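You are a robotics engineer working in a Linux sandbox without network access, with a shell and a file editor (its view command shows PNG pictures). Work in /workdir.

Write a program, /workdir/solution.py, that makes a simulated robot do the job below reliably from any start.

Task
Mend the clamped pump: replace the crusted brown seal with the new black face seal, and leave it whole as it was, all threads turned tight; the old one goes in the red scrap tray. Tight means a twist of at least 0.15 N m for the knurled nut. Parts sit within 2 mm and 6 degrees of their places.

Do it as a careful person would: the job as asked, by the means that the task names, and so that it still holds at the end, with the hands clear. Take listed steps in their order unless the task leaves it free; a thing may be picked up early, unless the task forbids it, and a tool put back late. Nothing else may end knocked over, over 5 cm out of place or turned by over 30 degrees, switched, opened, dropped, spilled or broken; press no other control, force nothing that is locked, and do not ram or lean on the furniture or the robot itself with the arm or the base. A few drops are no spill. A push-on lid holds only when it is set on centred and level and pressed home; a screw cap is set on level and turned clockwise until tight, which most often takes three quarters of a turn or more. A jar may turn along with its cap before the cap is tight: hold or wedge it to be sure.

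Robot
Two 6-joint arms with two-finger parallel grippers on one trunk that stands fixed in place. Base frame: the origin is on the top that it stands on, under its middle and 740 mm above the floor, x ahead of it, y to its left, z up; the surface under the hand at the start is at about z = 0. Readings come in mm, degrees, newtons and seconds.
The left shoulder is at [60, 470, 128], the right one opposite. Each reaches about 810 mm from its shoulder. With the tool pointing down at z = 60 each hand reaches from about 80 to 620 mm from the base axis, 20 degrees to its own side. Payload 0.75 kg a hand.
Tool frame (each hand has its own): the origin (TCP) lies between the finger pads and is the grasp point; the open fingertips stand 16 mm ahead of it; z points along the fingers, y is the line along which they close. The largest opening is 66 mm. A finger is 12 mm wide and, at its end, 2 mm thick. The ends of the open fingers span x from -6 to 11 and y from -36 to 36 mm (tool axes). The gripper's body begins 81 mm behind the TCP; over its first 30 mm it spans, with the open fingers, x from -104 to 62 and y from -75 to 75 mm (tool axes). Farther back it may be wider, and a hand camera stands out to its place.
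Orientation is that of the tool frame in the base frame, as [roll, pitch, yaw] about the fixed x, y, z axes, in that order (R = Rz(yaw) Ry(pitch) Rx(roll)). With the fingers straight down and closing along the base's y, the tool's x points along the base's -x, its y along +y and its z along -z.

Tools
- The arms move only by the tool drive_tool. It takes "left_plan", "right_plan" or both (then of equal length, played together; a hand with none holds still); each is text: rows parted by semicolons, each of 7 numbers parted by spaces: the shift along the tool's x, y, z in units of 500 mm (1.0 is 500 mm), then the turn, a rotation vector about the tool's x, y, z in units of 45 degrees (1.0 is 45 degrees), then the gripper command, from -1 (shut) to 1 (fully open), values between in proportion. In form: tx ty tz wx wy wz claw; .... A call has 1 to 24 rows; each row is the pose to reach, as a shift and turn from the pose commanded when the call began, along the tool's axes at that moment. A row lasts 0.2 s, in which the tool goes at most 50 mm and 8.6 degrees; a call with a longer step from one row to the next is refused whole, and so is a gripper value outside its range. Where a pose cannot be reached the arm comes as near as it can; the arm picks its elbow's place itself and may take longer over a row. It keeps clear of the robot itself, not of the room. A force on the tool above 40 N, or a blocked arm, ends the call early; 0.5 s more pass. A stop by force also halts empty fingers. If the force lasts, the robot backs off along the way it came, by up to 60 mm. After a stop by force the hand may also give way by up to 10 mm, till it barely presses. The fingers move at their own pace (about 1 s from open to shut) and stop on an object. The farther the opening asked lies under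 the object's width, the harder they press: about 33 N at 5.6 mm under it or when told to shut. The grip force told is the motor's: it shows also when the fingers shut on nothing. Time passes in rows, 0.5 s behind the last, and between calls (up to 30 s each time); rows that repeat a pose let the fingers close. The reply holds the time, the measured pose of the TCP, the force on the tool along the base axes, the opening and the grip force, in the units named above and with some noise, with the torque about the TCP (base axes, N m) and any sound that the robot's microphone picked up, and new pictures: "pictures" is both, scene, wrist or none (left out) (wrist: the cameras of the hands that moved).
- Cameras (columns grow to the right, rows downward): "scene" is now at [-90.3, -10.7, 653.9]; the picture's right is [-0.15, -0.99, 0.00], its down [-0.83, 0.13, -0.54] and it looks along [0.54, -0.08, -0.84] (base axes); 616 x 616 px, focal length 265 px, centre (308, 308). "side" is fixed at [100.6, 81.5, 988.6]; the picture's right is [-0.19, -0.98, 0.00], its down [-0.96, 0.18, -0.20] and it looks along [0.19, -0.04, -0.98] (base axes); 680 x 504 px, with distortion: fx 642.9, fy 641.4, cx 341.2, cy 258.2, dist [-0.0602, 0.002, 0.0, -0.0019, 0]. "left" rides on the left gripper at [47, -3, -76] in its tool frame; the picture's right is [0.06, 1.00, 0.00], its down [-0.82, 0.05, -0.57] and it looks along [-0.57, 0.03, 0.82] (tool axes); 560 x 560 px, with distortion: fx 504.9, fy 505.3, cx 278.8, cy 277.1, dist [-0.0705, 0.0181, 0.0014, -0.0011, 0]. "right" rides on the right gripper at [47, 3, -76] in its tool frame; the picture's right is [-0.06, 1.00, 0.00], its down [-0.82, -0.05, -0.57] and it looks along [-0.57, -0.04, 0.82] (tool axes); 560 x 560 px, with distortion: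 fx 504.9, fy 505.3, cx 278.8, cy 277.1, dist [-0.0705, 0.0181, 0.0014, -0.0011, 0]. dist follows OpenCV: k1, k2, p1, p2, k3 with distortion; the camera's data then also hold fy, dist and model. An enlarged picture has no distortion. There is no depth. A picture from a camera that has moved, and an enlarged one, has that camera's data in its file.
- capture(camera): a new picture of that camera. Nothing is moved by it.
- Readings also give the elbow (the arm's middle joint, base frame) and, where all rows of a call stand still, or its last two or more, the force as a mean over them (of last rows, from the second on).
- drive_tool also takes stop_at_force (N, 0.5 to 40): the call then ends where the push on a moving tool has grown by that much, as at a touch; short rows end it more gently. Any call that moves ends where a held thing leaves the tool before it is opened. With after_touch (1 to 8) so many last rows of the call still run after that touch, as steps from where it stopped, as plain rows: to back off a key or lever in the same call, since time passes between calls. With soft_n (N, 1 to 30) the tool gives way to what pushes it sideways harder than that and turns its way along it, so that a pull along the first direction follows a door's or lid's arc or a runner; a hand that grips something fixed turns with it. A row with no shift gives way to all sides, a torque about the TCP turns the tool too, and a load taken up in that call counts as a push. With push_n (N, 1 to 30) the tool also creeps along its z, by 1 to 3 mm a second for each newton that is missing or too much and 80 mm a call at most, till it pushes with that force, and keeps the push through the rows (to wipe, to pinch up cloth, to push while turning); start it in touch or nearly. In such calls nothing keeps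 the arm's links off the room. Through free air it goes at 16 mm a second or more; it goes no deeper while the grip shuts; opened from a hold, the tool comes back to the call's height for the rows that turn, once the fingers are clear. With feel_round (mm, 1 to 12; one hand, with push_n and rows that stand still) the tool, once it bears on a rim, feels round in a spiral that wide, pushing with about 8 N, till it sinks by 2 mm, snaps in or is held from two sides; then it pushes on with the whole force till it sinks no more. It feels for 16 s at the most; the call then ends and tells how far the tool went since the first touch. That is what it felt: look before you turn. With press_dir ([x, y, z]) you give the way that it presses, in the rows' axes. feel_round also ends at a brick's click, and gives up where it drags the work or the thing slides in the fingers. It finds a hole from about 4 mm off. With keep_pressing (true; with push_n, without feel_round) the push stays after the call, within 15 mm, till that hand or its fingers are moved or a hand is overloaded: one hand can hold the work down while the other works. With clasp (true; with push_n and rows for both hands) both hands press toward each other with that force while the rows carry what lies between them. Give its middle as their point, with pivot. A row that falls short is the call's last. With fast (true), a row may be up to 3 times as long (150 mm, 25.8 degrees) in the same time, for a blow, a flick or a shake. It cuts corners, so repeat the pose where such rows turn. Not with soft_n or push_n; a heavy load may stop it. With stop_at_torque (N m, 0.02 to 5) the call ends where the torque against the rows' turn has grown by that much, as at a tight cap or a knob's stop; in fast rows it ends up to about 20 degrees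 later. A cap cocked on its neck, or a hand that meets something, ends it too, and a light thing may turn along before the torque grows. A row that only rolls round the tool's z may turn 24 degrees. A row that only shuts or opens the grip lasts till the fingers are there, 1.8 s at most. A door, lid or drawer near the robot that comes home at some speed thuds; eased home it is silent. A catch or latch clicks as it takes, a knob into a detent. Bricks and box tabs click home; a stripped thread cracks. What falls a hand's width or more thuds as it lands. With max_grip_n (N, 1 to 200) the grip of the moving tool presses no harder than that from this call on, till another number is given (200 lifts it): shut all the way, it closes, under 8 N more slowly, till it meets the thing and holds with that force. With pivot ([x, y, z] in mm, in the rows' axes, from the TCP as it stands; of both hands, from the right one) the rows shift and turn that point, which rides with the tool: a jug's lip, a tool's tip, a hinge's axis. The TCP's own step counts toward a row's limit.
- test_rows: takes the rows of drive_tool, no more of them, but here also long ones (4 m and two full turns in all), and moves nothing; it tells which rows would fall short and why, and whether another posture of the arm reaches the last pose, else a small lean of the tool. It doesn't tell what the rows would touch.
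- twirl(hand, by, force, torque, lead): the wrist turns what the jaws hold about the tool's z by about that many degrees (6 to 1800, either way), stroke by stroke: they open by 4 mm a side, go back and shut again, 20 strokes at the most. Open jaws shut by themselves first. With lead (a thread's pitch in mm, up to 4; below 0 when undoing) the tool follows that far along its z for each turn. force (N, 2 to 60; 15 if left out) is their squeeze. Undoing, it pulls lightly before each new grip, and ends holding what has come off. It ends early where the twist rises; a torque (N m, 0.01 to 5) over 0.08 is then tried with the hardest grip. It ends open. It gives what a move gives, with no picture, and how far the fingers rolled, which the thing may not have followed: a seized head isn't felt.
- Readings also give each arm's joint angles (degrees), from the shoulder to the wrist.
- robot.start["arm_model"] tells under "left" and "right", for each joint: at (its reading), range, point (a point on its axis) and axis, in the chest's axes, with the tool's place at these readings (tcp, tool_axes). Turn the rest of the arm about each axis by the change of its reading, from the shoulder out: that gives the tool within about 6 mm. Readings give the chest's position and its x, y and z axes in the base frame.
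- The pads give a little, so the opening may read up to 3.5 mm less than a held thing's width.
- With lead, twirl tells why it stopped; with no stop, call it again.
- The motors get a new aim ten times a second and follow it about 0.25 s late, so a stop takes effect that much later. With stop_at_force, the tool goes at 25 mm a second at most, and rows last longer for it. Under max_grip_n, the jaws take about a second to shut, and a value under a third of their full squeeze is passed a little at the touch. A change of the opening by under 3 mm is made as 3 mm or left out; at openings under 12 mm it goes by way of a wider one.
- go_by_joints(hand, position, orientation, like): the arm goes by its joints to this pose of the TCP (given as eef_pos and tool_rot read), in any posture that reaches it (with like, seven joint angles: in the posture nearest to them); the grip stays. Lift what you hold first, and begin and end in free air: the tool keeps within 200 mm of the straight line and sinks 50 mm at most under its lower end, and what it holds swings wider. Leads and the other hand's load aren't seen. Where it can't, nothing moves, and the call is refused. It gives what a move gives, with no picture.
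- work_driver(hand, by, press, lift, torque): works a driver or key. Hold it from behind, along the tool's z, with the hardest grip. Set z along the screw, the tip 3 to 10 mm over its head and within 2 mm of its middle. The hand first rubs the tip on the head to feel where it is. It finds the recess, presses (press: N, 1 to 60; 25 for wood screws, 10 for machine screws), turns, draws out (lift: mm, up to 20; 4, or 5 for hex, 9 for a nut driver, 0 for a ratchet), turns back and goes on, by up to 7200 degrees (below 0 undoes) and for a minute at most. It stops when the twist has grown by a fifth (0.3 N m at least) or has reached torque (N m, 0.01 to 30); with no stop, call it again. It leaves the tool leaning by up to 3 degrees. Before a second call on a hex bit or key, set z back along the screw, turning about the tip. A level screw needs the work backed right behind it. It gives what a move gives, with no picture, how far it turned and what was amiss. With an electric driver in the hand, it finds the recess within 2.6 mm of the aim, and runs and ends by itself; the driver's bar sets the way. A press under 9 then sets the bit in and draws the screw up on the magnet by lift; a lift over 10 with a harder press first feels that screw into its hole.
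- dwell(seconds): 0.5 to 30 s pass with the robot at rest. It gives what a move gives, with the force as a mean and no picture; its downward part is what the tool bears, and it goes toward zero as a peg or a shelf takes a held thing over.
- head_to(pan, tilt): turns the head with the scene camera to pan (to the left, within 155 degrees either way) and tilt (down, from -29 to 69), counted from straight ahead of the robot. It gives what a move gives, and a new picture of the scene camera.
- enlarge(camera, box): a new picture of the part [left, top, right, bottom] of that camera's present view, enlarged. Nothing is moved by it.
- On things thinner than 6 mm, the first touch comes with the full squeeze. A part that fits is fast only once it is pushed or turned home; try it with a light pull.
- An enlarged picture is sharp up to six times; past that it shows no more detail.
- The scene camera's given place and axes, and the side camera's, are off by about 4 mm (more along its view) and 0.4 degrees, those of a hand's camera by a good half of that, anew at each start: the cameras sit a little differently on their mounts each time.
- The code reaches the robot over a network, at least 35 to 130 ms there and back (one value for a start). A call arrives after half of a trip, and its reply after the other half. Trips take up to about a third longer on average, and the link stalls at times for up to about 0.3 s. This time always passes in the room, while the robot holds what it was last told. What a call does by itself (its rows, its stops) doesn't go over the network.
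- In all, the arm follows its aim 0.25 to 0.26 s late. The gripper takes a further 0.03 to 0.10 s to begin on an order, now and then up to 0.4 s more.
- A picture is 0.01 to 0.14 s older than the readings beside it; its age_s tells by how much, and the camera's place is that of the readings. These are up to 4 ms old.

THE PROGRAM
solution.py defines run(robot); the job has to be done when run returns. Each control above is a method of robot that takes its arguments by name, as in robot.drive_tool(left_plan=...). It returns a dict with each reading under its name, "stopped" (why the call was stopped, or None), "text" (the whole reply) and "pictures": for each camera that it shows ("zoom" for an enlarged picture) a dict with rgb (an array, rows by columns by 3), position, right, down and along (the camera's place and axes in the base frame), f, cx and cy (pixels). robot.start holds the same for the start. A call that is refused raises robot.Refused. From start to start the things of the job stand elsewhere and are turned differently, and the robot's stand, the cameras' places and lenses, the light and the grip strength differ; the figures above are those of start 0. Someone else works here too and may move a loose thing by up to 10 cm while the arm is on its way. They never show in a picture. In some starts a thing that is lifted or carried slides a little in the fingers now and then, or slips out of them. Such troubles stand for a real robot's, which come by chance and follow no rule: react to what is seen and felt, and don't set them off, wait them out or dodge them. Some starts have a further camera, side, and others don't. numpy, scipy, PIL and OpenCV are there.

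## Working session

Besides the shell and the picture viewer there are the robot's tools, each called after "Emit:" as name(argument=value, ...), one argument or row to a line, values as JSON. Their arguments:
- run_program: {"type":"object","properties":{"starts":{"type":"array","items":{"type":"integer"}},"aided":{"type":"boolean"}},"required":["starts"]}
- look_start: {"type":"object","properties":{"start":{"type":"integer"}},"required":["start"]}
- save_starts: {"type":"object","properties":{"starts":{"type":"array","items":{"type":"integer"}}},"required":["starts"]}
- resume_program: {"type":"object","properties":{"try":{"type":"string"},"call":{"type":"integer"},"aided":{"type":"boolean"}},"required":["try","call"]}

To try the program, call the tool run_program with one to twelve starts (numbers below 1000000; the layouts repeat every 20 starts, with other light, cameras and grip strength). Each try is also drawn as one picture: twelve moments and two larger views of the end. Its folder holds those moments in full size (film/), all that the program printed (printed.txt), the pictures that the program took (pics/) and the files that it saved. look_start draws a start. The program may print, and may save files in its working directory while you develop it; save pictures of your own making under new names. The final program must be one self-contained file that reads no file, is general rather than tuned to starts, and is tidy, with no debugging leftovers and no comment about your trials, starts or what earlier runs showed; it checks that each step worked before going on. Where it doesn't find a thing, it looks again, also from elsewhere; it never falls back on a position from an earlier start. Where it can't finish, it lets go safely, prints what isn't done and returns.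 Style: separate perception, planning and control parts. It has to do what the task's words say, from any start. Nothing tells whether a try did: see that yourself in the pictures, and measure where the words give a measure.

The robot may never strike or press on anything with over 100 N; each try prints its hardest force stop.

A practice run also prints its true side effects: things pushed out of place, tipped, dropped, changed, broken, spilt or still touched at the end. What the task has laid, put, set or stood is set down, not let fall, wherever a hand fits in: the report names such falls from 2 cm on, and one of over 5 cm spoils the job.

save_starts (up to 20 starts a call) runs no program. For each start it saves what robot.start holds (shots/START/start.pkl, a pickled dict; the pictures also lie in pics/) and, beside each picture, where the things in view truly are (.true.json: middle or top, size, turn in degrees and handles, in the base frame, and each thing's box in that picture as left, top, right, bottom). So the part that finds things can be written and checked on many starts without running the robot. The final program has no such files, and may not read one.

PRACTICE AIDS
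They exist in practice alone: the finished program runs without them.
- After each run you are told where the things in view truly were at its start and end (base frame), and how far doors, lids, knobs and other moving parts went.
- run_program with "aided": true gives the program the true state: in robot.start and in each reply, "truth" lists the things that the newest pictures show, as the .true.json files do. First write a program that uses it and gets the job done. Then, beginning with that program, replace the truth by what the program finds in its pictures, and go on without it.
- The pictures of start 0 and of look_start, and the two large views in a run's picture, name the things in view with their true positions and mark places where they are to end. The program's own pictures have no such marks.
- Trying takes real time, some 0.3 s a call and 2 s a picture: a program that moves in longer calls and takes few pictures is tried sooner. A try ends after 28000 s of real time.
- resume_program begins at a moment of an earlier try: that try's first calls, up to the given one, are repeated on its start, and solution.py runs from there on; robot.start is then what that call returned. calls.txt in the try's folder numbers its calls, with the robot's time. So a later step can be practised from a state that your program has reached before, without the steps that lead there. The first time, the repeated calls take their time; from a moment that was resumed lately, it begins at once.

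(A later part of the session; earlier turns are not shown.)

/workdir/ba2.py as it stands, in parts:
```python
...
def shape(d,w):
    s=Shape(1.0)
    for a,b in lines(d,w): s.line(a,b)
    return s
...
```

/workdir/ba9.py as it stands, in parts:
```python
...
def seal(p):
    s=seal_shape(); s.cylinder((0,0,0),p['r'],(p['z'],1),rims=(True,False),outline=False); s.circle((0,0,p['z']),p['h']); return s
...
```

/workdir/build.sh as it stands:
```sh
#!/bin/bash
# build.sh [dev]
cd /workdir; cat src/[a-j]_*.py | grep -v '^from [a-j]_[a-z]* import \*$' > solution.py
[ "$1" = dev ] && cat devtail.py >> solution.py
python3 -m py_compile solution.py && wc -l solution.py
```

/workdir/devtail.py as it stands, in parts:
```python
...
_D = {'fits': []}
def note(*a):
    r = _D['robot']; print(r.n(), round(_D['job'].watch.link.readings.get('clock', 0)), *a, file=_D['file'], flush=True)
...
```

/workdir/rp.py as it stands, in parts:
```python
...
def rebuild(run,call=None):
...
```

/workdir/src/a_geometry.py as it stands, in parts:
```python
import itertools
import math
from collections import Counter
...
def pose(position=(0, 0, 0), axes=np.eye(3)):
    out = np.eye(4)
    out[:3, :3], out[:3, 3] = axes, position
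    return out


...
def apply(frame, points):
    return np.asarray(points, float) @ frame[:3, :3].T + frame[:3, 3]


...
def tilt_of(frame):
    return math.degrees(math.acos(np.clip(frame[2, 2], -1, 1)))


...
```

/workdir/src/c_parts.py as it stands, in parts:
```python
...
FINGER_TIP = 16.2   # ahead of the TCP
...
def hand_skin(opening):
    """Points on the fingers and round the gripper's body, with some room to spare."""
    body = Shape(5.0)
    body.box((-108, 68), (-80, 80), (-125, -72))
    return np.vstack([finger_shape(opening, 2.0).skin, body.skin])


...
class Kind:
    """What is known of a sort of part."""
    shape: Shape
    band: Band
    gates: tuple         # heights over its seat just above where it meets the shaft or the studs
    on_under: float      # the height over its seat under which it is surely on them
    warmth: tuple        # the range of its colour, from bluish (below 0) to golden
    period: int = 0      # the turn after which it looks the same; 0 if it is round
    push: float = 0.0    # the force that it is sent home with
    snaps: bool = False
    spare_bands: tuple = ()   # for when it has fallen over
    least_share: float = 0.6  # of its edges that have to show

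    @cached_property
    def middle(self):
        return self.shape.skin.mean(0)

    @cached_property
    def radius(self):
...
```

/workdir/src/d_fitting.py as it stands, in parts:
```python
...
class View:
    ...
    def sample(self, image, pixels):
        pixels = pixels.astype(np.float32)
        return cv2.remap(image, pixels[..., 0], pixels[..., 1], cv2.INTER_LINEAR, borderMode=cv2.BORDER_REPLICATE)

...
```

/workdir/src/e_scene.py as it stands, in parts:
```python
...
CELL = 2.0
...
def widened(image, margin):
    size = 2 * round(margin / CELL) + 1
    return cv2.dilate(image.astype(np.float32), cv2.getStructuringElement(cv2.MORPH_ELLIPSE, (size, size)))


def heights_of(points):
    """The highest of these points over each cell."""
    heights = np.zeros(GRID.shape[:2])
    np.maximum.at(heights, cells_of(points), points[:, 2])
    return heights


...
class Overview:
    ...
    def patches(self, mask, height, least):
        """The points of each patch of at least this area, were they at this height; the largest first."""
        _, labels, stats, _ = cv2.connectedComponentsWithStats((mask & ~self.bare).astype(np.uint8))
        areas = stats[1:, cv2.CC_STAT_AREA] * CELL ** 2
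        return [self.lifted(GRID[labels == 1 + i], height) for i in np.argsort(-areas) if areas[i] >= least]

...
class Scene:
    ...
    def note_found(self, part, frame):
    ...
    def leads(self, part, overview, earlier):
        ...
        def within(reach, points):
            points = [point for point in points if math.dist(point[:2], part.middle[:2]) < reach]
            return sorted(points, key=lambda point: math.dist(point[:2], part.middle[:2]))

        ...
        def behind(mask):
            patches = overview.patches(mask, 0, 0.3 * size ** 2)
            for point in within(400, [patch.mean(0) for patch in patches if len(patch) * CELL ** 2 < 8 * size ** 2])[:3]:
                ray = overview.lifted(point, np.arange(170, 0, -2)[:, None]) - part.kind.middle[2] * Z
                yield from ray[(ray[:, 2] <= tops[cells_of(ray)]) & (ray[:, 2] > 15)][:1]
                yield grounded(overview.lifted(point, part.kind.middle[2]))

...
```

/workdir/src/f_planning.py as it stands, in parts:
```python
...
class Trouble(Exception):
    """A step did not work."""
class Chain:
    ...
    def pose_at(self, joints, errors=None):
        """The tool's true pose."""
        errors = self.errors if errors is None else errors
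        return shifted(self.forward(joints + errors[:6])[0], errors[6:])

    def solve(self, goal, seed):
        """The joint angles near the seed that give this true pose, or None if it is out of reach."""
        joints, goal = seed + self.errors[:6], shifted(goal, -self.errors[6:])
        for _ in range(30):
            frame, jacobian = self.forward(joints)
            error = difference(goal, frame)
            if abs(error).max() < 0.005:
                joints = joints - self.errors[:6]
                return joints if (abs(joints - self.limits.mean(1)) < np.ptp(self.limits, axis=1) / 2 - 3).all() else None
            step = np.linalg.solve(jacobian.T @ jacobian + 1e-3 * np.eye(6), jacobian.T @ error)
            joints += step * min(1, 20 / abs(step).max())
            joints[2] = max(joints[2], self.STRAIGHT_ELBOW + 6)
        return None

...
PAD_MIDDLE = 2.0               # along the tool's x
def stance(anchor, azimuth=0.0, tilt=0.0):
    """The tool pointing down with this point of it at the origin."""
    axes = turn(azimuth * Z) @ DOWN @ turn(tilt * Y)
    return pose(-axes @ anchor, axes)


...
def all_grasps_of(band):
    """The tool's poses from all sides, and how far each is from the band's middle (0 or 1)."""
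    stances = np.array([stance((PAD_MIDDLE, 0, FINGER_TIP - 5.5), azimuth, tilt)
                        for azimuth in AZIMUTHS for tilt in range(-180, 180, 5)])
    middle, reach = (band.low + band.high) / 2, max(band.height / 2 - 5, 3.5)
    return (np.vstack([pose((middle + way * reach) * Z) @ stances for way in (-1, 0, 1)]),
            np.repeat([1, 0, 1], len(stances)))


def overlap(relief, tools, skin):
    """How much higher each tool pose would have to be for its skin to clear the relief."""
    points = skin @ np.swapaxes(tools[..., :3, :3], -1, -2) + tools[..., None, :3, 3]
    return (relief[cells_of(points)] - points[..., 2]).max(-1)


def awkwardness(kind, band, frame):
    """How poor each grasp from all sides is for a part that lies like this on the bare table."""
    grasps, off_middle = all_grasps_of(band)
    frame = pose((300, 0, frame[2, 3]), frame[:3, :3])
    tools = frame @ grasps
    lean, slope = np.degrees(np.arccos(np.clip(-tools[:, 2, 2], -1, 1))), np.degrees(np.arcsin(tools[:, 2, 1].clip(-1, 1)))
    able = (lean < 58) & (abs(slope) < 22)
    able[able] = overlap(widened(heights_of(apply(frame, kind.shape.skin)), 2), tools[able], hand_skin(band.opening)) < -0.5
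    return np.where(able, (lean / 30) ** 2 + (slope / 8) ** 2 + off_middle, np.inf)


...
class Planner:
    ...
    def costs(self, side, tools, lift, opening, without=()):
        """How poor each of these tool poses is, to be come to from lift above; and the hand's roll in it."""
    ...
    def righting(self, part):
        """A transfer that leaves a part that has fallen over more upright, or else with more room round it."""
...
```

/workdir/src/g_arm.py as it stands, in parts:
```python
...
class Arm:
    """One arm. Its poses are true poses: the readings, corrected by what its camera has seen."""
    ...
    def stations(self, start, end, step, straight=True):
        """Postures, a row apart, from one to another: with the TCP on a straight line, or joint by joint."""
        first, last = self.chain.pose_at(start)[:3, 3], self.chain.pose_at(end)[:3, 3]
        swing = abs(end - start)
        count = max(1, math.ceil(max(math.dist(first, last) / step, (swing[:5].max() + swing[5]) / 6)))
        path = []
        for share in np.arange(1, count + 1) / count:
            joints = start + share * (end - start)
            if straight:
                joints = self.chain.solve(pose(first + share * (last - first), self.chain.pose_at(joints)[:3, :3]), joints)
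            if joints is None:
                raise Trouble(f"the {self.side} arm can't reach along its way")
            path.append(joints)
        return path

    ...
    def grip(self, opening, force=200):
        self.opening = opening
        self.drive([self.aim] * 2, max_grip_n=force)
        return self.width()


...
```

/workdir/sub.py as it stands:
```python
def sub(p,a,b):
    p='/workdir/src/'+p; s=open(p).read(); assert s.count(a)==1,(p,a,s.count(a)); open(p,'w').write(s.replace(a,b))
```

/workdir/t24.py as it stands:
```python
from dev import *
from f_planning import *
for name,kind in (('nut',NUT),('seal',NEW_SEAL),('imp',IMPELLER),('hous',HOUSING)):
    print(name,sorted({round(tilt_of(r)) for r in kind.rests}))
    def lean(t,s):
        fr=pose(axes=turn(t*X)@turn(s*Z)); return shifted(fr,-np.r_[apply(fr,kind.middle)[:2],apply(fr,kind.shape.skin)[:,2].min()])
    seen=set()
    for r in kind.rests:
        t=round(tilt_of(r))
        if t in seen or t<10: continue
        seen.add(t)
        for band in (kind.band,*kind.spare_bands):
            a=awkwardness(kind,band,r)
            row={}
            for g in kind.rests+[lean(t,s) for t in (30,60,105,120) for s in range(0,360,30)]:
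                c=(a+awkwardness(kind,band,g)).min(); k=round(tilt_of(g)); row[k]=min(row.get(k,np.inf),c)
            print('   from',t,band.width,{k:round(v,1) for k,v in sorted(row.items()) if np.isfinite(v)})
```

```bash
cd /workdir && python3 - <<'E'
from sub import sub
sub('e_scene.py','''            patches = overview.patches(mask, 0, 0.3 * size ** 2)
            for point in within(400, [patch.mean(0) for patch in patches if len(patch) * CELL ** 2 < 8 * size ** 2])[:3]:
''','''            patches = overview.patches(mask, 0, 0.3 * size ** 2)
            middles = [patch.mean(0) for patch in patches if len(patch) * CELL ** 2 < 8 * size ** 2]
            for point in within(400, middles)[:3]:
''')
sub('f_planning.py','''                return joints if (abs(joints - self.limits.mean(1)) < np.ptp(self.limits, axis=1) / 2 - 3).all() else None
''','''                room = np.minimum(joints - self.limits[:, 0], self.limits[:, 1] - joints)
                return joints if room.min() > 3 else None
''')
sub('f_planning.py','''    lean, slope = np.degrees(np.arccos(np.clip(-tools[:, 2, 2], -1, 1))), np.degrees(np.arcsin(tools[:, 2, 1].clip(-1, 1)))
    able = (lean < 58) & (abs(slope) < 22)
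    able[able] = overlap(widened(heights_of(apply(frame, kind.shape.skin)), 2), tools[able], hand_skin(band.opening)) < -0.5
''','''    lean = np.degrees(np.arccos(np.clip(-tools[:, 2, 2], -1, 1)))
    slope = np.degrees(np.arcsin(np.clip(tools[:, 2, 1], -1, 1)))
    relief = widened(heights_of(apply(frame, kind.shape.skin)), 2)
    able = (lean < 58) & (abs(slope) < 22)
    able[able] = overlap(relief, tools[able], hand_skin(band.opening)) < -0.5
''')
sub('g_arm.py','''                joints = self.chain.solve(pose(first + share * (last - first), self.chain.pose_at(joints)[:3, :3]), joints)
''','''                goal = pose(first + share * (last - first), self.chain.pose_at(joints)[:3, :3])
                joints = self.chain.solve(goal, joints)
''')
sub('c_parts.py','''    gates: tuple         # heights over its seat just above where it meets the shaft or the studs
    on_under: float      # the height over its seat under which it is surely on them
    warmth: tuple        # the range of its colour, from bluish (below 0) to golden
    period: int = 0      # the turn after which it looks the same; 0 if it is round
    push: float = 0.0    # the force that it is sent home with
    snaps: bool = False
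''','''    gates: tuple              # heights over its seat just above where it meets the shaft or the studs
    on_under: float           # the height over its seat under which it is surely on them
    warmth: tuple             # the range of its colour, from bluish (below 0) to golden
    period: int = 0           # the turn after which it looks the same; 0 if it is round
    push: float = 0.0         # the force that it is sent home with
    snaps: bool = False       # whether it is heard to go home
''')
sub('a_geometry.py','''import itertools
import math''','''"""Replace the face seal of a clamped pump.

The nuts, the housing and the impeller are taken off and stood on the table, the old seal goes in the scrap tray, and
the pump is built up again round the new seal. Things are found by fitting their shapes to the edges in the pictures;
the same fits correct the arms' readings.
"""
import itertools
import math''')
E
cat > inject.py <<'E'
import random
_follow = Arm.follow
_inj = {}
def _f(arm, path, learn=True):
    if 'plan' not in _inj:
        rnd = _inj['rnd'] = random.Random(str(_D['robot'].start['left_eef_pos']) + str(_D['robot'].start['right_force']))
        keys = [('left nut', 1), ('right nut', 1), ('old seal', 1), ('new seal', 1), ('left nut', 2), ('right nut', 2)]
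        big = [('housing', 1), ('impeller', 1), ('impeller', 2), ('housing', 2)]
        _inj['plan'] = {k: rnd.choice([0.2, 0.3, 0.4, 0.55, 0.7, 0.85, 1.0]) for k in rnd.sample(keys, 2) + rnd.sample(big, rnd.choice([0, 1]))}; _inj['n'] = {}
        note('INJECT', _inj['plan'])
    stack = [f.name for f in traceback.extract_stack(limit=8)]
    if arm.part and 'travel' in stack and ('set_down' in stack or 'insert' in stack):
        name = arm.part.name
        key = (name, 2 if 'insert' in stack and name != 'new seal' else 1)
        if key in _inj['plan']:
            k = int(len(path) * _inj['plan'].pop(key))
            if k: _follow(arm, path[:k], False)
            note('DROP', name, (arm.pose() @ arm.held)[:3, 3]); print('  injected drop', name, (arm.pose() @ arm.held)[:3, 3].round())
            arm.grip(arm.band.width + 6); arm.grip(0)
            raise Trouble('injected')
    return _follow(arm, path, learn)
Arm.follow = _f
E
cp inject.py devextra.py; ./build.sh dev; awk 'length>120{print FILENAME":"FNR": "$0}' src/*.py; cat rp.py | head -40
```

```text
2158 solution.py
import sys; from dev import *
from j_job import *
def rebuild(run,call=None):
    d=glob.glob('runs/'+run+'*')[0]; start,log=pickle.load(open(d+'/log.pkl','rb')); P=runpics(d)
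    fits=[f for f in pickle.load(open(d+'/fits.pkl','rb')) if call is None or f['n']<=call]
    sc=Scene(); sc.place_pump(fits[-1]['pump'])
    for p,(n,m,l,fr) in zip(sc.parts,fits[-1]['state']): p.mounted,p.lost,p.frame=m,l,fr
    for p,f in zip(sc.parts,fits[-1].get('fitted',[p.mounted for p in sc.parts])): p.fitted=f
    zs=[c for c in P if P[c].endswith('zoom.png') and (call is None or c<=call) and c-1 in P and P[c-1].endswith('zoom.png') and np.ptp(log[c-1][1]['box'][::2])>150]
    ov=Overview([load(P[zs[-1]-1]),load(P[zs[-1]])]); sc.tray=ov.tray_guesses()[0]; sc.note_clutter(ov)
    return sc,Planner(sc,{s:Chain(start,s) for s in('left','right')}),ov
if __name__=='__main__':
    sc,pl,ov=rebuild(sys.argv[1]); p=sc.new_seal
    for s in ('left','right'): print(pl.grasp_costs(s,p,p.frame,False)[0].round(0))
    r=np.clip(sc.relief(2)*1.5,0,255).astype(np.uint8)
    tile([cv2.resize(x[::-1,::-1],None,fx=1.3,fy=1.3) for x in (ov.colours[...,::-1].astype(np.uint8),cv2.cvtColor(r,cv2.COLOR_GRAY2BGR))],2)
```

```bash
cd /workdir && cat > t25.py <<'E'
from rp import *
for run,call,name in (('029_start113',640,'right nut'),('029_start113',672,'right nut'),('029_start113',707,'right nut'),('029_start116',262,'old seal'),('029_start123',268,'housing')):
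    sc,pl,ov=rebuild(run,call); p=[p for p in sc.parts if p.name==name][0]; p.lost=False
    for k in range(3):
        t0=time.time(); t=pl.righting(p)
        print(run,call,round(tilt_of(p.frame)),p.middle,t.side,round(t.cost,1),t.side and (round(tilt_of(t.goal)),t.goal[:3,3],round(180-tilt_of(p.frame@t.grasp)),round(180-tilt_of(t.goal@t.grasp))),round(time.time()-t0,1))
E
OMP_NUM_THREADS=1 python3 t25.py
```

```text
029_start113 640 180 [205.93 -17.18   4.26]  inf  4.1
029_start113 640 180 [205.93 -17.18   4.26]  inf  3.7
029_start113 640 180 [205.93 -17.18   4.26]  inf  4.0
029_start113 672 180 [160.96  17.48   3.16]  inf  3.8
029_start113 672 180 [160.96  17.48   3.16]  inf  4.0
029_start113 672 180 [160.96  17.48   3.16]  inf  3.6
029_start113 707 180 [120.75 -19.94   4.02] left 47.0 (180, array([160.01,  19.95,  12.  ]), 0, 0) 3.6
029_start113 707 180 [120.75 -19.94   4.02] left 50.0 (180, array([160.01,  19.95,  12.  ]), 0, 0) 3.7
029_start113 707 180 [120.75 -19.94   4.02] left 53.0 (180, array([160.01,  19.95,  12.  ]), 0, 0) 3.7
029_start116 262 180 [254.53  14.39   6.44] left 35.4 (122, array([261.24, 184.51,  13.54]), 25, 33) 4.7
029_start116 262 180 [254.53  14.39   6.44] left 38.4 (122, array([261.24, 184.51,  13.54]), 25, 33) 4.8
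029_start116 262 180 [254.53  14.39   6.44] left 41.4 (122, array([261.24, 184.51,  13.54]), 25, 33) 3.9
029_start123 268 134 [164.36 158.9   29.28] left 24.4 (90, array([150.94,  67.03,  43.41]), 25, 20) 7.7
029_start123 268 134 [164.36 158.9   29.28] left 26.0 (100, array([150.77,  65.63,  54.68]), 20, 15) 7.2
029_start123 268 134 [164.36 158.9   29.28] left 27.4 (90, array([150.94,  67.03,  43.41]), 25, 20) 7.5
```

```bash
cd /workdir && cat > t26.py <<'E'
from rp import *
for run,call,name in (('029_start113',640,'right nut'),('029_start113',707,'right nut'),('029_start116',262,'old seal')):
    sc,pl,ov=rebuild(run,call); p=[p for p in sc.parts if p.name==name][0]; sc.note_found(p,p.frame); kind=p.kind; band=kind.band
    G,off=all_grasps_of(band); ly=awkwardness(kind,band,p.frame); T=p.frame@G
    lean=np.degrees(np.arctan2(T[:,2,0],-T[:,2,2])).round()
    print(run,p.middle,'lying leans',sorted(set(lean[np.isfinite(ly)])))
    for side in ('left','right'):
        able=np.isfinite(ly); c=np.full(len(ly),np.inf); c[able]=pl.costs(side,T[able],35,band.opening,[p])[0]
        print('  ',side,sorted(set(lean[np.isfinite(c)])))
    for rest in [r for r in kind.rests if round(tilt_of(r))==90][:1]+[r for r in kind.leans if tilt_of(r)>90][:1]:
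        th=awkwardness(kind,band,rest); ok=np.isfinite(th+ly); print('  goal',round(tilt_of(rest)),sorted(set(lean[ok])))
    t=pl.righting(p); print(t.cost, t.side and round(tilt_of(t.goal)))
E
OMP_NUM_THREADS=1 python3 t26.py | sed 's/np.float64//g'
```

```text
029_start113 [205.93 -17.18   5.09] lying leans [(-5.0), (-0.0), (5.0), (10.0), (15.0)]
   left [(10.0), (15.0)]
   right [(15.0)]
  goal 90 []
  goal 100 []
47.91780202242688 180
029_start113 [120.75 -19.94   5.09] lying leans [(-5.0), (0.0), (5.0), (10.0), (15.0)]
   left [(-5.0), (0.0), (5.0), (10.0), (15.0)]
   right [(-5.0), (0.0), (5.0), (10.0), (15.0)]
  goal 90 []
  goal 100 []
47.04308970464982 180
029_start116 [254.53  14.39   6.68] lying leans [(-55.0), (-50.0), (-45.0), (-40.0), (-35.0), (-30.0), (-25.0), (-20.0), (-15.0), (-10.0), (-5.0), (0.0), (5.0), (10.0), (15.0), (20.0), (25.0), (30.0), (35.0), (40.0)]
   left [(-35.0), (-30.0), (-25.0), (-15.0), (5.0), (10.0), (15.0)]
   right [(-35.0), (-30.0), (-25.0), (-15.0), (5.0), (10.0), (15.0)]
  goal 90 [(-55.0), (-50.0), (35.0), (40.0)]
  goal 100 [(-55.0), (-50.0), (-45.0), (-40.0), (25.0), (30.0), (35.0), (40.0)]
35.37592776209907 122
```

```bash
cd /workdir && python3 - <<'E'
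from sub import sub
sub('f_planning.py','''    """The tool's poses from all sides, and how far each is from the band's middle (0 or 1)."""
    stances = np.array([stance((PAD_MIDDLE, 0, FINGER_TIP - 5.5), azimuth, tilt)
                        for azimuth in AZIMUTHS for tilt in range(-180, 180, 5)])
    middle, reach = (band.low + band.high) / 2, max(band.height / 2 - 5, 3.5)
    return (np.vstack([pose((middle + way * reach) * Z) @ stances for way in (-1, 0, 1)]),
            np.repeat([1, 0, 1], len(stances)))
''','''    """The tool's poses from all sides in which the pads meet enough of the band, and how far each is off its middle."""
    stances = np.array([stance((PAD_MIDDLE, 0, FINGER_TIP - 5.5), azimuth, tilt)
                        for azimuth in AZIMUTHS for tilt in range(-180, 180, 5)])
    ways, reach = np.array([-1, -0.6, 0, 0.6, 1]), max(band.height / 2 - 5, 5.5)
    grasps = np.vstack([pose(((band.low + band.high) / 2 + way * reach) * Z) @ stances for way in ways])
    x, _, z = np.moveaxis(np.linalg.inv(grasps) @ np.linspace((0, 0, band.low, 1), (0, 0, band.high, 1), 9).T, 1, 0)[:3]
    enough = ((abs(x - 3.2) < 4.5) & (z < FINGER_TIP - 0.5)).mean(1) > min(0.6, 6 / band.height)
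    return grasps[enough], np.repeat(2 * ways ** 2, len(stances))[enough]
''')
E
OMP_NUM_THREADS=1 python3 t26.py | sed 's/np.float64//g' & (OMP_NUM_THREADS=1 python3 t24.py | sed 's/np.float64//g; s/120: ([0-9.]*), //; s/105: //' > t24.out); wait; cat t24.out
```

```text
029_start113 [205.93 -17.18   5.09] lying leans [(-55.0), (-50.0), (-45.0), (-40.0), (-5.0), (-0.0), (5.0), (10.0)]
   left [(-55.0), (-50.0), (-45.0), (-40.0), (10.0)]
   right [(-55.0), (-50.0), (-45.0), (-40.0)]
  goal 90 [(-55.0), (-50.0)]
  goal 100 [(-55.0), (-50.0), (-45.0), (-40.0)]
31.599049944943346 90
029_start113 [120.75 -19.94   5.09] lying leans [(-55.0), (-50.0), (-45.0), (-40.0), (-5.0), (0.0), (5.0), (10.0)]
   left [(-40.0), (-5.0), (0.0), (5.0), (10.0)]
   right [(-55.0), (-50.0), (-45.0), (-40.0), (-5.0), (0.0), (5.0), (10.0)]
  goal 90 [(-55.0), (-50.0)]
  goal 100 [(-55.0), (-50.0), (-45.0), (-40.0)]
31.234453717887554 90
029_start116 [254.53  14.39   6.68] lying leans [(-55.0), (-50.0), (-45.0), (-40.0), (-35.0), (-30.0), (-25.0), (-20.0), (-15.0), (-10.0), (-5.0), (0.0), (5.0), (10.0), (15.0), (20.0), (25.0), (30.0), (35.0), (40.0)]
   left [(-35.0), (-30.0), (-25.0), (-15.0), (5.0), (10.0), (15.0)]
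   right [(-35.0), (-30.0), (-25.0), (-15.0), (5.0), (10.0), (15.0)]
  goal 90 [(-55.0), (-50.0), (35.0), (40.0)]
  goal 100 [(-55.0), (-50.0), (-45.0), (-40.0), (25.0), (30.0), (35.0), (40.0)]
34.81592776209907 122
nut [0, 90, 180]
   from 90 20.3 {0: (4.6), 30: (2.0), 60: (0.5), 90: (0.0), (0.1), 180: (6.2)}
   from 180 20.3 {90: (6.2), (4.6), 180: (1.4)}
seal [0, 90, 122, 180]
   from 90 20.5 {0: (6.0), 30: (2.0), 60: (0.5), 90: (0.0), (0.1), 122: (0.6), 180: (6.0)}
   from 122 20.5 {30: (4.8), 60: (2.1), 90: (0.6), (0.2), 122: (0.0), 180: (1.9)}
   from 180 20.5 {90: (6.0), (3.5), 122: (1.9), 180: (0.0)}
imp [0, 93, 103, 141, 146, 180]
   from 93 11.7 {}
   from 93 37 {30: (2.2), 60: (0.6), 93: (0.0), 103: (7.4), (0.1), 141: (6.6), 146: (1.6), 180: (4.2)}
   from 103 11.7 {}
   from 103 37 {30: (3.0), 60: (1.1), 93: (7.4), 103: (0.0), (0.0), 141: (0.8), 146: (5.7), 180: (3.3)}
   from 141 11.7 {}
   from 141 37 {60: (3.7), 93: (6.6), 103: (0.8), (0.7), 141: (0.0), 146: (2.7), 180: (0.8)}
   from 146 11.7 {}
   from 146 37 {60: (4.1), 93: (1.6), 103: (5.7), (0.9), 141: (2.7), 146: (0.0), 180: (0.7)}
   from 180 11.7 {}
   from 180 37 {93: (4.2), 103: (3.3), (3.1), 141: (0.8), 146: (0.7), 180: (0.0)}
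hous [0, 55, 57, 90, 121, 134, 141, 146, 180]
   from 55 27 {0: (1.7), 30: (0.4), 55: (0.0), 57: (7.1), 60: (0.0)}
   from 55 55 {}
   from 57 27 {0: (1.9), 30: (0.5), 55: (7.1), 57: (0.2), 60: (0.1), 90: (2.7)}
   from 57 55 {}
   from 90 27 {0: (4.5), 30: (2.0), 60: (0.5), 90: (0.1), (1.6)}
   from 90 55 {60: (0.5), 90: (0.0), (0.1), 121: (0.5), 180: (4.5)}
   from 121 27 {}
   from 121 55 {60: (2.0), 90: (0.5), (0.1), 121: (0.0), 141: (5.3), 180: (2.0)}
   from 134 27 {}
   from 134 55 {90: (1.9), (0.9), 121: (6.9), 134: (0.8), 146: (5.2), 180: (1.5)}
   from 141 27 {}
   from 141 55 {60: (3.7), 90: (1.5), (0.7), 121: (5.3), 134: (9.4), 141: (0.0), 180: (0.8)}
   from 146 27 {}
   from 146 55 {(4.9), 134: (5.2), 146: (0.4), 180: (1.0)}
   from 180 27 {}
   from 180 55 {90: (4.5), (3.1), 121: (2.0), 134: (1.5), 141: (0.8), 146: (1.0), 180: (0.0)}
```

```bash
cd /workdir && ./build.sh dev && awk 'length>120{print FILENAME":"FNR": "$0}' src/*.py
```

```text
2160 solution.py
```

Emit:
run_program(
  starts=[113,123,122,124,125,126,127,128,129,130,131,132],
  aided=true,
)

```text
start 113: the program ran to its end; ended at 731 s after 364 calls; force stops 0; side effects: none; picture: runs/030_start113/film.png
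truly, at the start (base frame, mm): black face seal middle [344.0, 166.0, 6.0], turned 64.0 degrees; pump housing middle [272.0, 50.0, 105.0], turned -90.0 degrees; pump impeller middle [285.0, 50.0, 96.0], turned -90.0 degrees; knurled nut middle [285.0, 96.0, 118.0], turned -90.0 degrees; knurled nut middle [285.0, 4.0, 118.0], turned -90.0 degrees; scrap top [225.0, -230.0, 4.0], turned -90.0 degrees; leaflet middle [509.0, 96.0, 133.0], turned -82.0 degrees; red scrap tray middle [225.0, -230.0, 14.0], turned -90.0 degrees
truly, at the end (base frame, mm): black face seal middle [416.0, -14.0, 6.0], turned 15.0 degrees; pump housing middle [132.0, 44.0, 31.0], turned -105.0 degrees; pump impeller middle [184.0, 162.0, 10.0], turned -105.0 degrees; knurled nut middle [285.0, 202.0, 6.0], turned -82.0 degrees; knurled nut middle [183.0, -59.0, 6.0], turned -156.0 degrees; crusted brown seal middle [224.0, -231.0, 10.0], turned -89.0 degrees; scrap top [225.0, -230.0, 4.0], turned -90.0 degrees; red scrap tray middle [225.0, -230.0, 14.0], turned -90.0 degrees; parts bin middle [575.0, -510.0, 63.0], turned -93.0 degrees; leaflet middle [509.0, 96.0, 133.0], turned -82.0 degrees; pipe elbow middle [615.0, 470.0, 24.0], turned -60.0 degrees
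  the right arm stopped: stopped in row 5 (right hand): the held thing left the tool; the commanded pose is now the measured one
  injected drop new seal [280.  45. 114.]
  injected
  there is no way to carry the new seal
  there is no way to carry the new seal
  there is no way to carry the new seal
  there is no way to carry the new seal
  there is no way to carry the new seal
Could not put on the new seal: it didn't work in several tries.
Not done: put on the new seal; put on the impeller; put on the housing; put on the left nut; run the left nut down; put on the right nut; turn the right nut snug; tighten the left nut; tighten the right nut; check the pump and the tray.
real 942 cpu 109 calls 364

start 123: the program ran to its end; ended at 1374 s after 798 calls; force stops 0; side effects: none; picture: runs/030_start123/film.png
truly, at the start (base frame, mm): black face seal middle [119.0, 171.0, 6.0], turned 10.0 degrees; pump housing middle [322.0, 150.0, 105.0], turned -90.0 degrees; pump impeller middle [335.0, 150.0, 96.0], turned -90.0 degrees; knurled nut middle [335.0, 196.0, 118.0], turned -90.0 degrees; knurled nut middle [335.0, 104.0, 118.0], turned -90.0 degrees; scrap top [275.0, -130.0, 4.0], turned -90.0 degrees; parts bin middle [625.0, -410.0, 63.0], turned -93.0 degrees
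truly, at the end (base frame, mm): black face seal middle [335.0, 150.0, 80.0], turned 38.0 degrees; pump housing middle [322.0, 150.0, 105.0], turned -90.0 degrees; pump impeller middle [335.0, 150.0, 96.0], turned -90.0 degrees; knurled nut middle [335.0, 196.0, 118.0], turned 3.0 degrees; knurled nut middle [335.0, 104.0, 118.0], turned 101.0 degrees; crusted brown seal middle [274.0, -131.0, 10.0], turned -106.0 degrees; scrap top [275.0, -130.0, 4.0], turned -90.0 degrees; red scrap tray middle [275.0, -130.0, 14.0], turned -90.0 degrees
  injected drop left nut [356. 236. 113.]
  injected
  injected drop right nut [337. 107. 161.]
  injected
  the left arm stopped: stopped in row 7 (left hand): the held thing left the tool; the commanded pose is now the measured one
  injected drop housing [302. 163. 143.]
  injected
The pump is mended.
real 1480 cpu 106 calls 798

start 122: the program ran to its end; ended at 1322 s after 773 calls; force stops 0; side effects: none; picture: runs/030_start122/film.png
truly, at the start (base frame, mm): black face seal middle [341.0, 260.0, 6.0], turned -65.0 degrees; pump housing middle [272.0, 100.0, 105.0], turned -90.0 degrees; pump impeller middle [285.0, 100.0, 96.0], turned -90.0 degrees; knurled nut middle [285.0, 146.0, 118.0], turned -90.0 degrees; knurled nut middle [285.0, 54.0, 118.0], turned -90.0 degrees; scrap top [225.0, -180.0, 4.0], turned -90.0 degrees; red scrap tray middle [225.0, -180.0, 14.0], turned -90.0 degrees; leaflet middle [536.0, -13.0, 133.0], turned -106.0 degrees
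truly, at the end (base frame, mm): black face seal middle [285.0, 100.0, 80.0], turned -95.0 degrees; pump housing middle [271.0, 100.0, 105.0], turned -90.0 degrees; pump impeller middle [285.0, 100.0, 96.0], turned -89.0 degrees; knurled nut middle [285.0, 146.0, 118.0], turned 1.0 degrees; knurled nut middle [285.0, 54.0, 118.0], turned -139.0 degrees; crusted brown seal middle [228.0, -177.0, 10.0], turned -78.0 degrees; scrap top [225.0, -180.0, 4.0], turned -90.0 degrees; red scrap tray middle [225.0, -180.0, 14.0], turned -90.0 degrees; parts bin middle [575.0, -460.0, 63.0], turned -93.0 degrees
  the left arm stopped: stopped in row 6 (left hand): the held thing left the tool; the commanded pose is now the measured one
  there is no way to carry the left nut
  injected drop impeller [287. 102. 166.]
  injected
  the old seal doesn't come off
  injected drop left nut [316. 149. 133.]
  injected
  injected drop right nut [287.  55. 163.]
  injected
The pump is mended.
real 1471 cpu 136 calls 773

start 124: the program ran to its end; ended at 1371 s after 754 calls; force stops 0; side effects: none; picture: runs/030_start124/film.png
truly, at the start (base frame, mm): black face seal middle [323.0, 94.0, 6.0], turned -141.0 degrees; pump housing middle [272.0, -50.0, 105.0], turned -90.0 degrees; pump impeller middle [285.0, -50.0, 96.0], turned -90.0 degrees; knurled nut middle [285.0, -4.0, 118.0], turned -90.0 degrees; knurled nut middle [285.0, -96.0, 118.0], turned -90.0 degrees; scrap top [225.0, -330.0, 4.0], turned -90.0 degrees; red scrap tray middle [225.0, -330.0, 14.0], turned -90.0 degrees; leaflet middle [536.0, -167.0, 133.0], turned -94.0 degrees
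truly, at the end (base frame, mm): black face seal middle [285.0, -50.0, 80.0], turned -156.0 degrees; pump housing middle [272.0, -50.0, 105.0], turned -90.0 degrees; pump impeller middle [285.0, -50.0, 96.0], turned -90.0 degrees; knurled nut middle [285.0, -4.0, 118.0], turned -157.0 degrees; knurled nut middle [285.0, -96.0, 118.0], turned -16.0 degrees; crusted brown seal middle [224.0, -332.0, 10.0], turned -155.0 degrees; scrap top [225.0, -333.0, 4.0], turned -91.0 degrees; red scrap tray middle [225.0, -333.0, 14.0], turned -91.0 degrees; leaflet middle [536.0, -167.0, 133.0], turned -94.0 degrees; hose clip middle [575.0, 510.0, 6.0], turned -20.0 degrees; pipe elbow middle [615.0, 370.0, 24.0], turned -60.0 degrees
  injected drop right nut [ 300. -111.  141.]
  injected
  injected drop old seal [ 296. -118.  136.]
  injected
  the right arm stopped: stopped in row 11 (right hand): the held thing left the tool; the commanded pose is now the measured one
The pump is mended.
real 1515 cpu 148 calls 754

start 125: the program ran to its end; ended at 1275 s after 737 calls; force stops 0; side effects: none; picture: runs/030_start125/film.png
truly, at the start (base frame, mm): black face seal middle [234.0, 144.0, 6.0], turned 35.0 degrees; pump housing middle [172.0, 0.0, 105.0], turned -90.0 degrees; pump impeller middle [185.0, 0.0, 96.0], turned -90.0 degrees; knurled nut middle [185.0, 46.0, 118.0], turned -90.0 degrees; knurled nut middle [185.0, -46.0, 118.0], turned -90.0 degrees; scrap top [125.0, -280.0, 4.0], turned -90.0 degrees; leaflet middle [393.0, -76.0, 133.0], turned -86.0 degrees; red scrap tray middle [125.0, -280.0, 14.0], turned -90.0 degrees
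truly, at the end (base frame, mm): black face seal middle [185.0, 0.0, 80.0], turned 77.0 degrees; pump housing middle [172.0, 0.0, 105.0], turned -90.0 degrees; pump impeller middle [185.0, 0.0, 96.0], turned -90.0 degrees; knurled nut middle [185.0, 46.0, 118.0], turned -153.0 degrees; knurled nut middle [185.0, -46.0, 118.0], turned 154.0 degrees; crusted brown seal middle [123.0, -278.0, 10.0], turned -90.0 degrees; scrap top [125.0, -279.0, 4.0], turned -90.0 degrees; red scrap tray middle [125.0, -279.0, 14.0], turned -90.0 degrees; pipe elbow middle [515.0, 420.0, 24.0], turned -60.0 degrees; parts bin middle [475.0, -560.0, 63.0], turned -93.0 degrees; leaflet middle [393.0, -76.0, 133.0], turned -86.0 degrees; hose clip middle [475.0, 560.0, 6.0], turned -20.0 degrees
  injected drop left nut [100. 122.  23.]
  injected
  injected drop left nut [182.  52. 165.]
  injected
  the right nut is not where it was
  the left arm stopped: out of reach
The pump is mended.
real 1343 cpu 71 calls 737

start 126: the program ran to its end; ended at 1613 s after 853 calls; force stops 0; side effects: none; picture: runs/030_start126/film.png
truly, at the start (base frame, mm): black face seal middle [118.0, 156.0, 6.0], turned 140.0 degrees; pump housing middle [222.0, 50.0, 105.0], turned -90.0 degrees; pump impeller middle [235.0, 50.0, 96.0], turned -90.0 degrees; knurled nut middle [235.0, 96.0, 118.0], turned -90.0 degrees; knurled nut middle [235.0, 4.0, 118.0], turned -90.0 degrees; scrap top [175.0, -230.0, 4.0], turned -90.0 degrees; leaflet middle [483.0, 3.0, 133.0], turned -104.0 degrees; red scrap tray middle [175.0, -230.0, 14.0], turned -90.0 degrees
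truly, at the end (base frame, mm): black face seal middle [235.0, 50.0, 80.0], turned 154.0 degrees; pump housing middle [222.0, 50.0, 105.0], turned -90.0 degrees; pump impeller middle [235.0, 50.0, 96.0], turned -30.0 degrees; knurled nut middle [235.0, 96.0, 118.0], turned 67.0 degrees; knurled nut middle [235.0, 4.0, 118.0], turned 157.0 degrees; crusted brown seal middle [176.0, -226.0, 10.0], turned -98.0 degrees; scrap top [175.0, -230.0, 4.0], turned -90.0 degrees; red scrap tray middle [175.0, -230.0, 14.0], turned -90.0 degrees; parts bin middle [525.0, -510.0, 63.0], turned -93.0 degrees; pipe elbow middle [565.0, 470.0, 24.0], turned -60.0 degrees; hose clip middle [525.0, 610.0, 6.0], turned -20.0 degrees
  injected drop impeller [233.  51. 146.]
  injected
  the impeller is not where it was
  the impeller is not where it was
  the impeller is not where it was
  injected drop old seal [225. -24. 136.]
  injected
  injected drop left nut [281. 142.  79.]
  injected
The pump is mended.
real 1767 cpu 214 calls 853

start 127: the program ran to its end; ended at 1535 s after 817 calls; force stops 0; side effects: none; picture: runs/030_start127/film.png
truly, at the start (base frame, mm): black face seal middle [148.0, -68.0, 6.0], turned -89.0 degrees; pump housing middle [222.0, 0.0, 105.0], turned -90.0 degrees; pump impeller middle [235.0, 0.0, 96.0], turned -90.0 degrees; knurled nut middle [235.0, 46.0, 118.0], turned -90.0 degrees; knurled nut middle [235.0, -46.0, 118.0], turned -90.0 degrees; scrap top [175.0, -280.0, 4.0], turned -90.0 degrees; leaflet middle [462.0, 97.0, 133.0], turned -79.0 degrees; red scrap tray middle [175.0, -280.0, 14.0], turned -90.0 degrees
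truly, at the end (base frame, mm): black face seal middle [235.0, 0.0, 80.0], turned -72.0 degrees; pump housing middle [222.0, 0.0, 105.0], turned -90.0 degrees; pump impeller middle [235.0, 0.0, 96.0], turned -90.0 degrees; knurled nut middle [235.0, 46.0, 118.0], turned -89.0 degrees; knurled nut middle [235.0, -46.0, 118.0], turned -116.0 degrees; crusted brown seal middle [178.0, -281.0, 10.0], turned -105.0 degrees; scrap top [175.0, -280.0, 4.0], turned -90.0 degrees; red scrap tray middle [175.0, -280.0, 14.0], turned -90.0 degrees; leaflet middle [462.0, 97.0, 133.0], turned -79.0 degrees; pipe elbow middle [565.0, 420.0, 24.0], turned -60.0 degrees; parts bin middle [525.0, -560.0, 63.0], turned -93.0 degrees; hose clip middle [525.0, 560.0, 6.0], turned -20.0 degrees
  injected drop impeller [236.   3. 159.]
  injected
  the impeller is not where it was
  the impeller is not where it was
  the right arm can't reach along its way
  the left nut is not where it was
  injected drop left nut [236.  50. 136.]
  injected
  injected drop right nut [ 279. -129.   37.]
  injected
The pump is mended.
real 1754 cpu 199 calls 817

start 128: the program ran to its end; ended at 1158 s after 696 calls; force stops 0; side effects: none; picture: runs/030_start128/film.png
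truly, at the start (base frame, mm): black face seal middle [353.0, 274.0, 6.0], turned -19.0 degrees; pump housing middle [272.0, 150.0, 105.0], turned -90.0 degrees; pump impeller middle [285.0, 150.0, 96.0], turned -90.0 degrees; knurled nut middle [285.0, 196.0, 118.0], turned -90.0 degrees; knurled nut middle [285.0, 104.0, 118.0], turned -90.0 degrees; scrap top [225.0, -130.0, 4.0], turned -90.0 degrees; leaflet middle [560.0, 110.0, 133.0], turned -72.0 degrees; pipe elbow middle [615.0, 570.0, 24.0], turned -60.0 degrees; parts bin middle [575.0, -410.0, 63.0], turned -93.0 degrees
truly, at the end (base frame, mm): black face seal middle [285.0, 150.0, 80.0], turned -137.0 degrees; pump housing middle [271.0, 150.0, 105.0], turned -90.0 degrees; pump impeller middle [285.0, 150.0, 96.0], turned -91.0 degrees; knurled nut middle [285.0, 196.0, 118.0], turned -152.0 degrees; knurled nut middle [285.0, 104.0, 118.0], turned -135.0 degrees; crusted brown seal middle [225.0, -132.0, 10.0], turned -90.0 degrees; scrap top [225.0, -130.0, 4.0], turned -90.0 degrees; red scrap tray middle [225.0, -130.0, 14.0], turned -90.0 degrees; parts bin middle [575.0, -410.0, 63.0], turned -93.0 degrees
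  injected drop left nut [306. 256.  98.]
  injected
  injected drop impeller [181.  76.  43.]
  injected
  injected drop right nut [316.  28.  44.]
  injected
The pump is mended.
real 1215 cpu 68 calls 696

start 129: the program ran to its end; ended at 1249 s after 761 calls; force stops 0; side effects: none; picture: runs/030_start129/film.png
truly, at the start (base frame, mm): black face seal middle [113.0, 192.0, 6.0], turned 92.0 degrees; pump housing middle [322.0, 150.0, 105.0], turned -90.0 degrees; knurled nut middle [335.0, 196.0, 118.0], turned -90.0 degrees; knurled nut middle [335.0, 104.0, 118.0], turned -90.0 degrees; scrap top [275.0, -130.0, 4.0], turned -90.0 degrees; leaflet middle [572.0, 215.0, 133.0], turned -94.0 degrees; pipe elbow middle [665.0, 570.0, 24.0], turned -60.0 degrees; parts bin middle [625.0, -410.0, 63.0], turned -93.0 degrees
truly, at the end (base frame, mm): black face seal middle [335.0, 150.0, 80.0], turned 125.0 degrees; pump housing middle [322.0, 150.0, 105.0], turned -90.0 degrees; knurled nut middle [335.0, 196.0, 118.0], turned -25.0 degrees; knurled nut middle [335.0, 104.0, 118.0], turned 175.0 degrees; crusted brown seal middle [274.0, -127.0, 10.0], turned 98.0 degrees; scrap top [275.0, -130.0, 4.0], turned -90.0 degrees; red scrap tray middle [275.0, -130.0, 14.0], turned -90.0 degrees; leaflet middle [572.0, 215.0, 133.0], turned -94.0 degrees; parts bin middle [625.0, -410.0, 63.0], turned -93.0 degrees
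  the left arm stopped: stopped in row 6 (left hand): the held thing left the tool; the commanded pose is now the measured one
  injected drop old seal [332.  12. 121.]
  injected
  injected drop left nut [329. 188. 160.]
  injected
The pump is mended.
real 1380 cpu 89 calls 761

start 130: the program ran to its end; ended at 1229 s after 737 calls; force stops 0; side effects: none; picture: runs/030_start130/film.png
truly, at the start (base frame, mm): black face seal middle [82.0, 48.0, 6.0], turned -143.0 degrees; pump housing middle [172.0, 0.0, 105.0], turned -90.0 degrees; pump impeller middle [185.0, 0.0, 96.0], turned -90.0 degrees; knurled nut middle [185.0, 46.0, 118.0], turned -90.0 degrees; knurled nut middle [185.0, -46.0, 118.0], turned -90.0 degrees; scrap top [125.0, -280.0, 4.0], turned -90.0 degrees; leaflet middle [473.0, -41.0, 133.0], turned -86.0 degrees; red scrap tray middle [125.0, -280.0, 14.0], turned -90.0 degrees
truly, at the end (base frame, mm): black face seal middle [185.0, 0.0, 80.0], turned -131.0 degrees; pump housing middle [172.0, 0.0, 105.0], turned -90.0 degrees; pump impeller middle [185.0, 0.0, 96.0], turned -90.0 degrees; knurled nut middle [185.0, 46.0, 118.0], turned 125.0 degrees; knurled nut middle [185.0, -46.0, 118.0], turned -86.0 degrees; crusted brown seal middle [126.0, -283.0, 10.0], turned -91.0 degrees; scrap top [125.0, -280.0, 4.0], turned -90.0 degrees; red scrap tray middle [125.0, -280.0, 14.0], turned -90.0 degrees; pipe elbow middle [515.0, 420.0, 24.0], turned -60.0 degrees; parts bin middle [475.0, -560.0, 63.0], turned -93.0 degrees; hose clip middle [475.0, 560.0, 6.0], turned -20.0 degrees; leaflet middle [473.0, -41.0, 133.0], turned -86.0 degrees
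  injected drop left nut [206.  56. 138.]
  injected
  injected drop housing [126. 142. 126.]
  injected
  the left arm stopped: out of reach
  the left arm stopped: out of reach
  injected drop right nut [217. -62. 123.]
  injected
The pump is mended.
real 1313 cpu 106 calls 737

start 131: the program ran to its end; ended at 1269 s after 743 calls; force stops 0; side effects: none; picture: runs/030_start131/film.png
truly, at the start (base frame, mm): black face seal middle [188.0, 148.0, 6.0], turned 140.0 degrees; pump housing middle [322.0, 50.0, 105.0], turned -90.0 degrees; pump impeller middle [335.0, 50.0, 96.0], turned -90.0 degrees; knurled nut middle [335.0, 96.0, 118.0], turned -90.0 degrees; knurled nut middle [335.0, 4.0, 118.0], turned -90.0 degrees; scrap top [275.0, -230.0, 4.0], turned -90.0 degrees; red scrap tray middle [275.0, -230.0, 14.0], turned -90.0 degrees; leaflet middle [511.0, -13.0, 133.0], turned -95.0 degrees
truly, at the end (base frame, mm): black face seal middle [335.0, 50.0, 80.0], turned 157.0 degrees; pump housing middle [321.0, 50.0, 105.0], turned -90.0 degrees; pump impeller middle [335.0, 50.0, 96.0], turned -91.0 degrees; knurled nut middle [335.0, 96.0, 118.0], turned 130.0 degrees; knurled nut middle [335.0, 4.0, 118.0], turned -27.0 degrees; crusted brown seal middle [281.0, -227.0, 10.0], turned -122.0 degrees; scrap top [275.0, -230.0, 4.0], turned -90.0 degrees; red scrap tray middle [275.0, -230.0, 14.0], turned -90.0 degrees
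  injected drop left nut [345. 184.  50.]
  injected
  injected drop housing [177.  35.  40.]
  injected
  injected drop right nut [336.   6. 135.]
  injected
The pump is mended.
real 1390 cpu 99 calls 743

start 132: the program ran to its end; ended at 1447 s after 787 calls; force stops 0; side effects: none; picture: runs/030_start132/film.png
truly, at the start (base frame, mm): black face seal middle [305.0, -141.0, 6.0], turned -67.0 degrees; pump housing middle [272.0, 0.0, 105.0], turned -90.0 degrees; pump impeller middle [285.0, 0.0, 96.0], turned -90.0 degrees; knurled nut middle [285.0, 46.0, 118.0], turned -90.0 degrees; knurled nut middle [285.0, -46.0, 118.0], turned -90.0 degrees; scrap top [225.0, -280.0, 4.0], turned -90.0 degrees; red scrap tray middle [225.0, -280.0, 14.0], turned -90.0 degrees; leaflet middle [494.0, -20.0, 133.0], turned -104.0 degrees
truly, at the end (base frame, mm): black face seal middle [285.0, 0.0, 80.0], turned -10.0 degrees; pump housing middle [272.0, 0.0, 105.0], turned -90.0 degrees; pump impeller middle [285.0, 0.0, 96.0], turned -89.0 degrees; knurled nut middle [285.0, 46.0, 118.0], turned 145.0 degrees; knurled nut middle [285.0, -46.0, 118.0], turned 126.0 degrees; crusted brown seal middle [226.0, -281.0, 10.0], turned 46.0 degrees; scrap top [225.0, -280.0, 4.0], turned -90.0 degrees; red scrap tray middle [225.0, -280.0, 14.0], turned -90.0 degrees; parts bin middle [575.0, -560.0, 63.0], turned -93.0 degrees; pipe elbow middle [615.0, 420.0, 24.0], turned -60.0 degrees
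  injected drop right nut [ 220. -159.   50.]
  injected
  injected drop housing [291.  -5. 165.]
  injected
  injected drop old seal [288.  -1. 149.]
  injected
The pump is mended.
real 1704 cpu 262 calls 787
```

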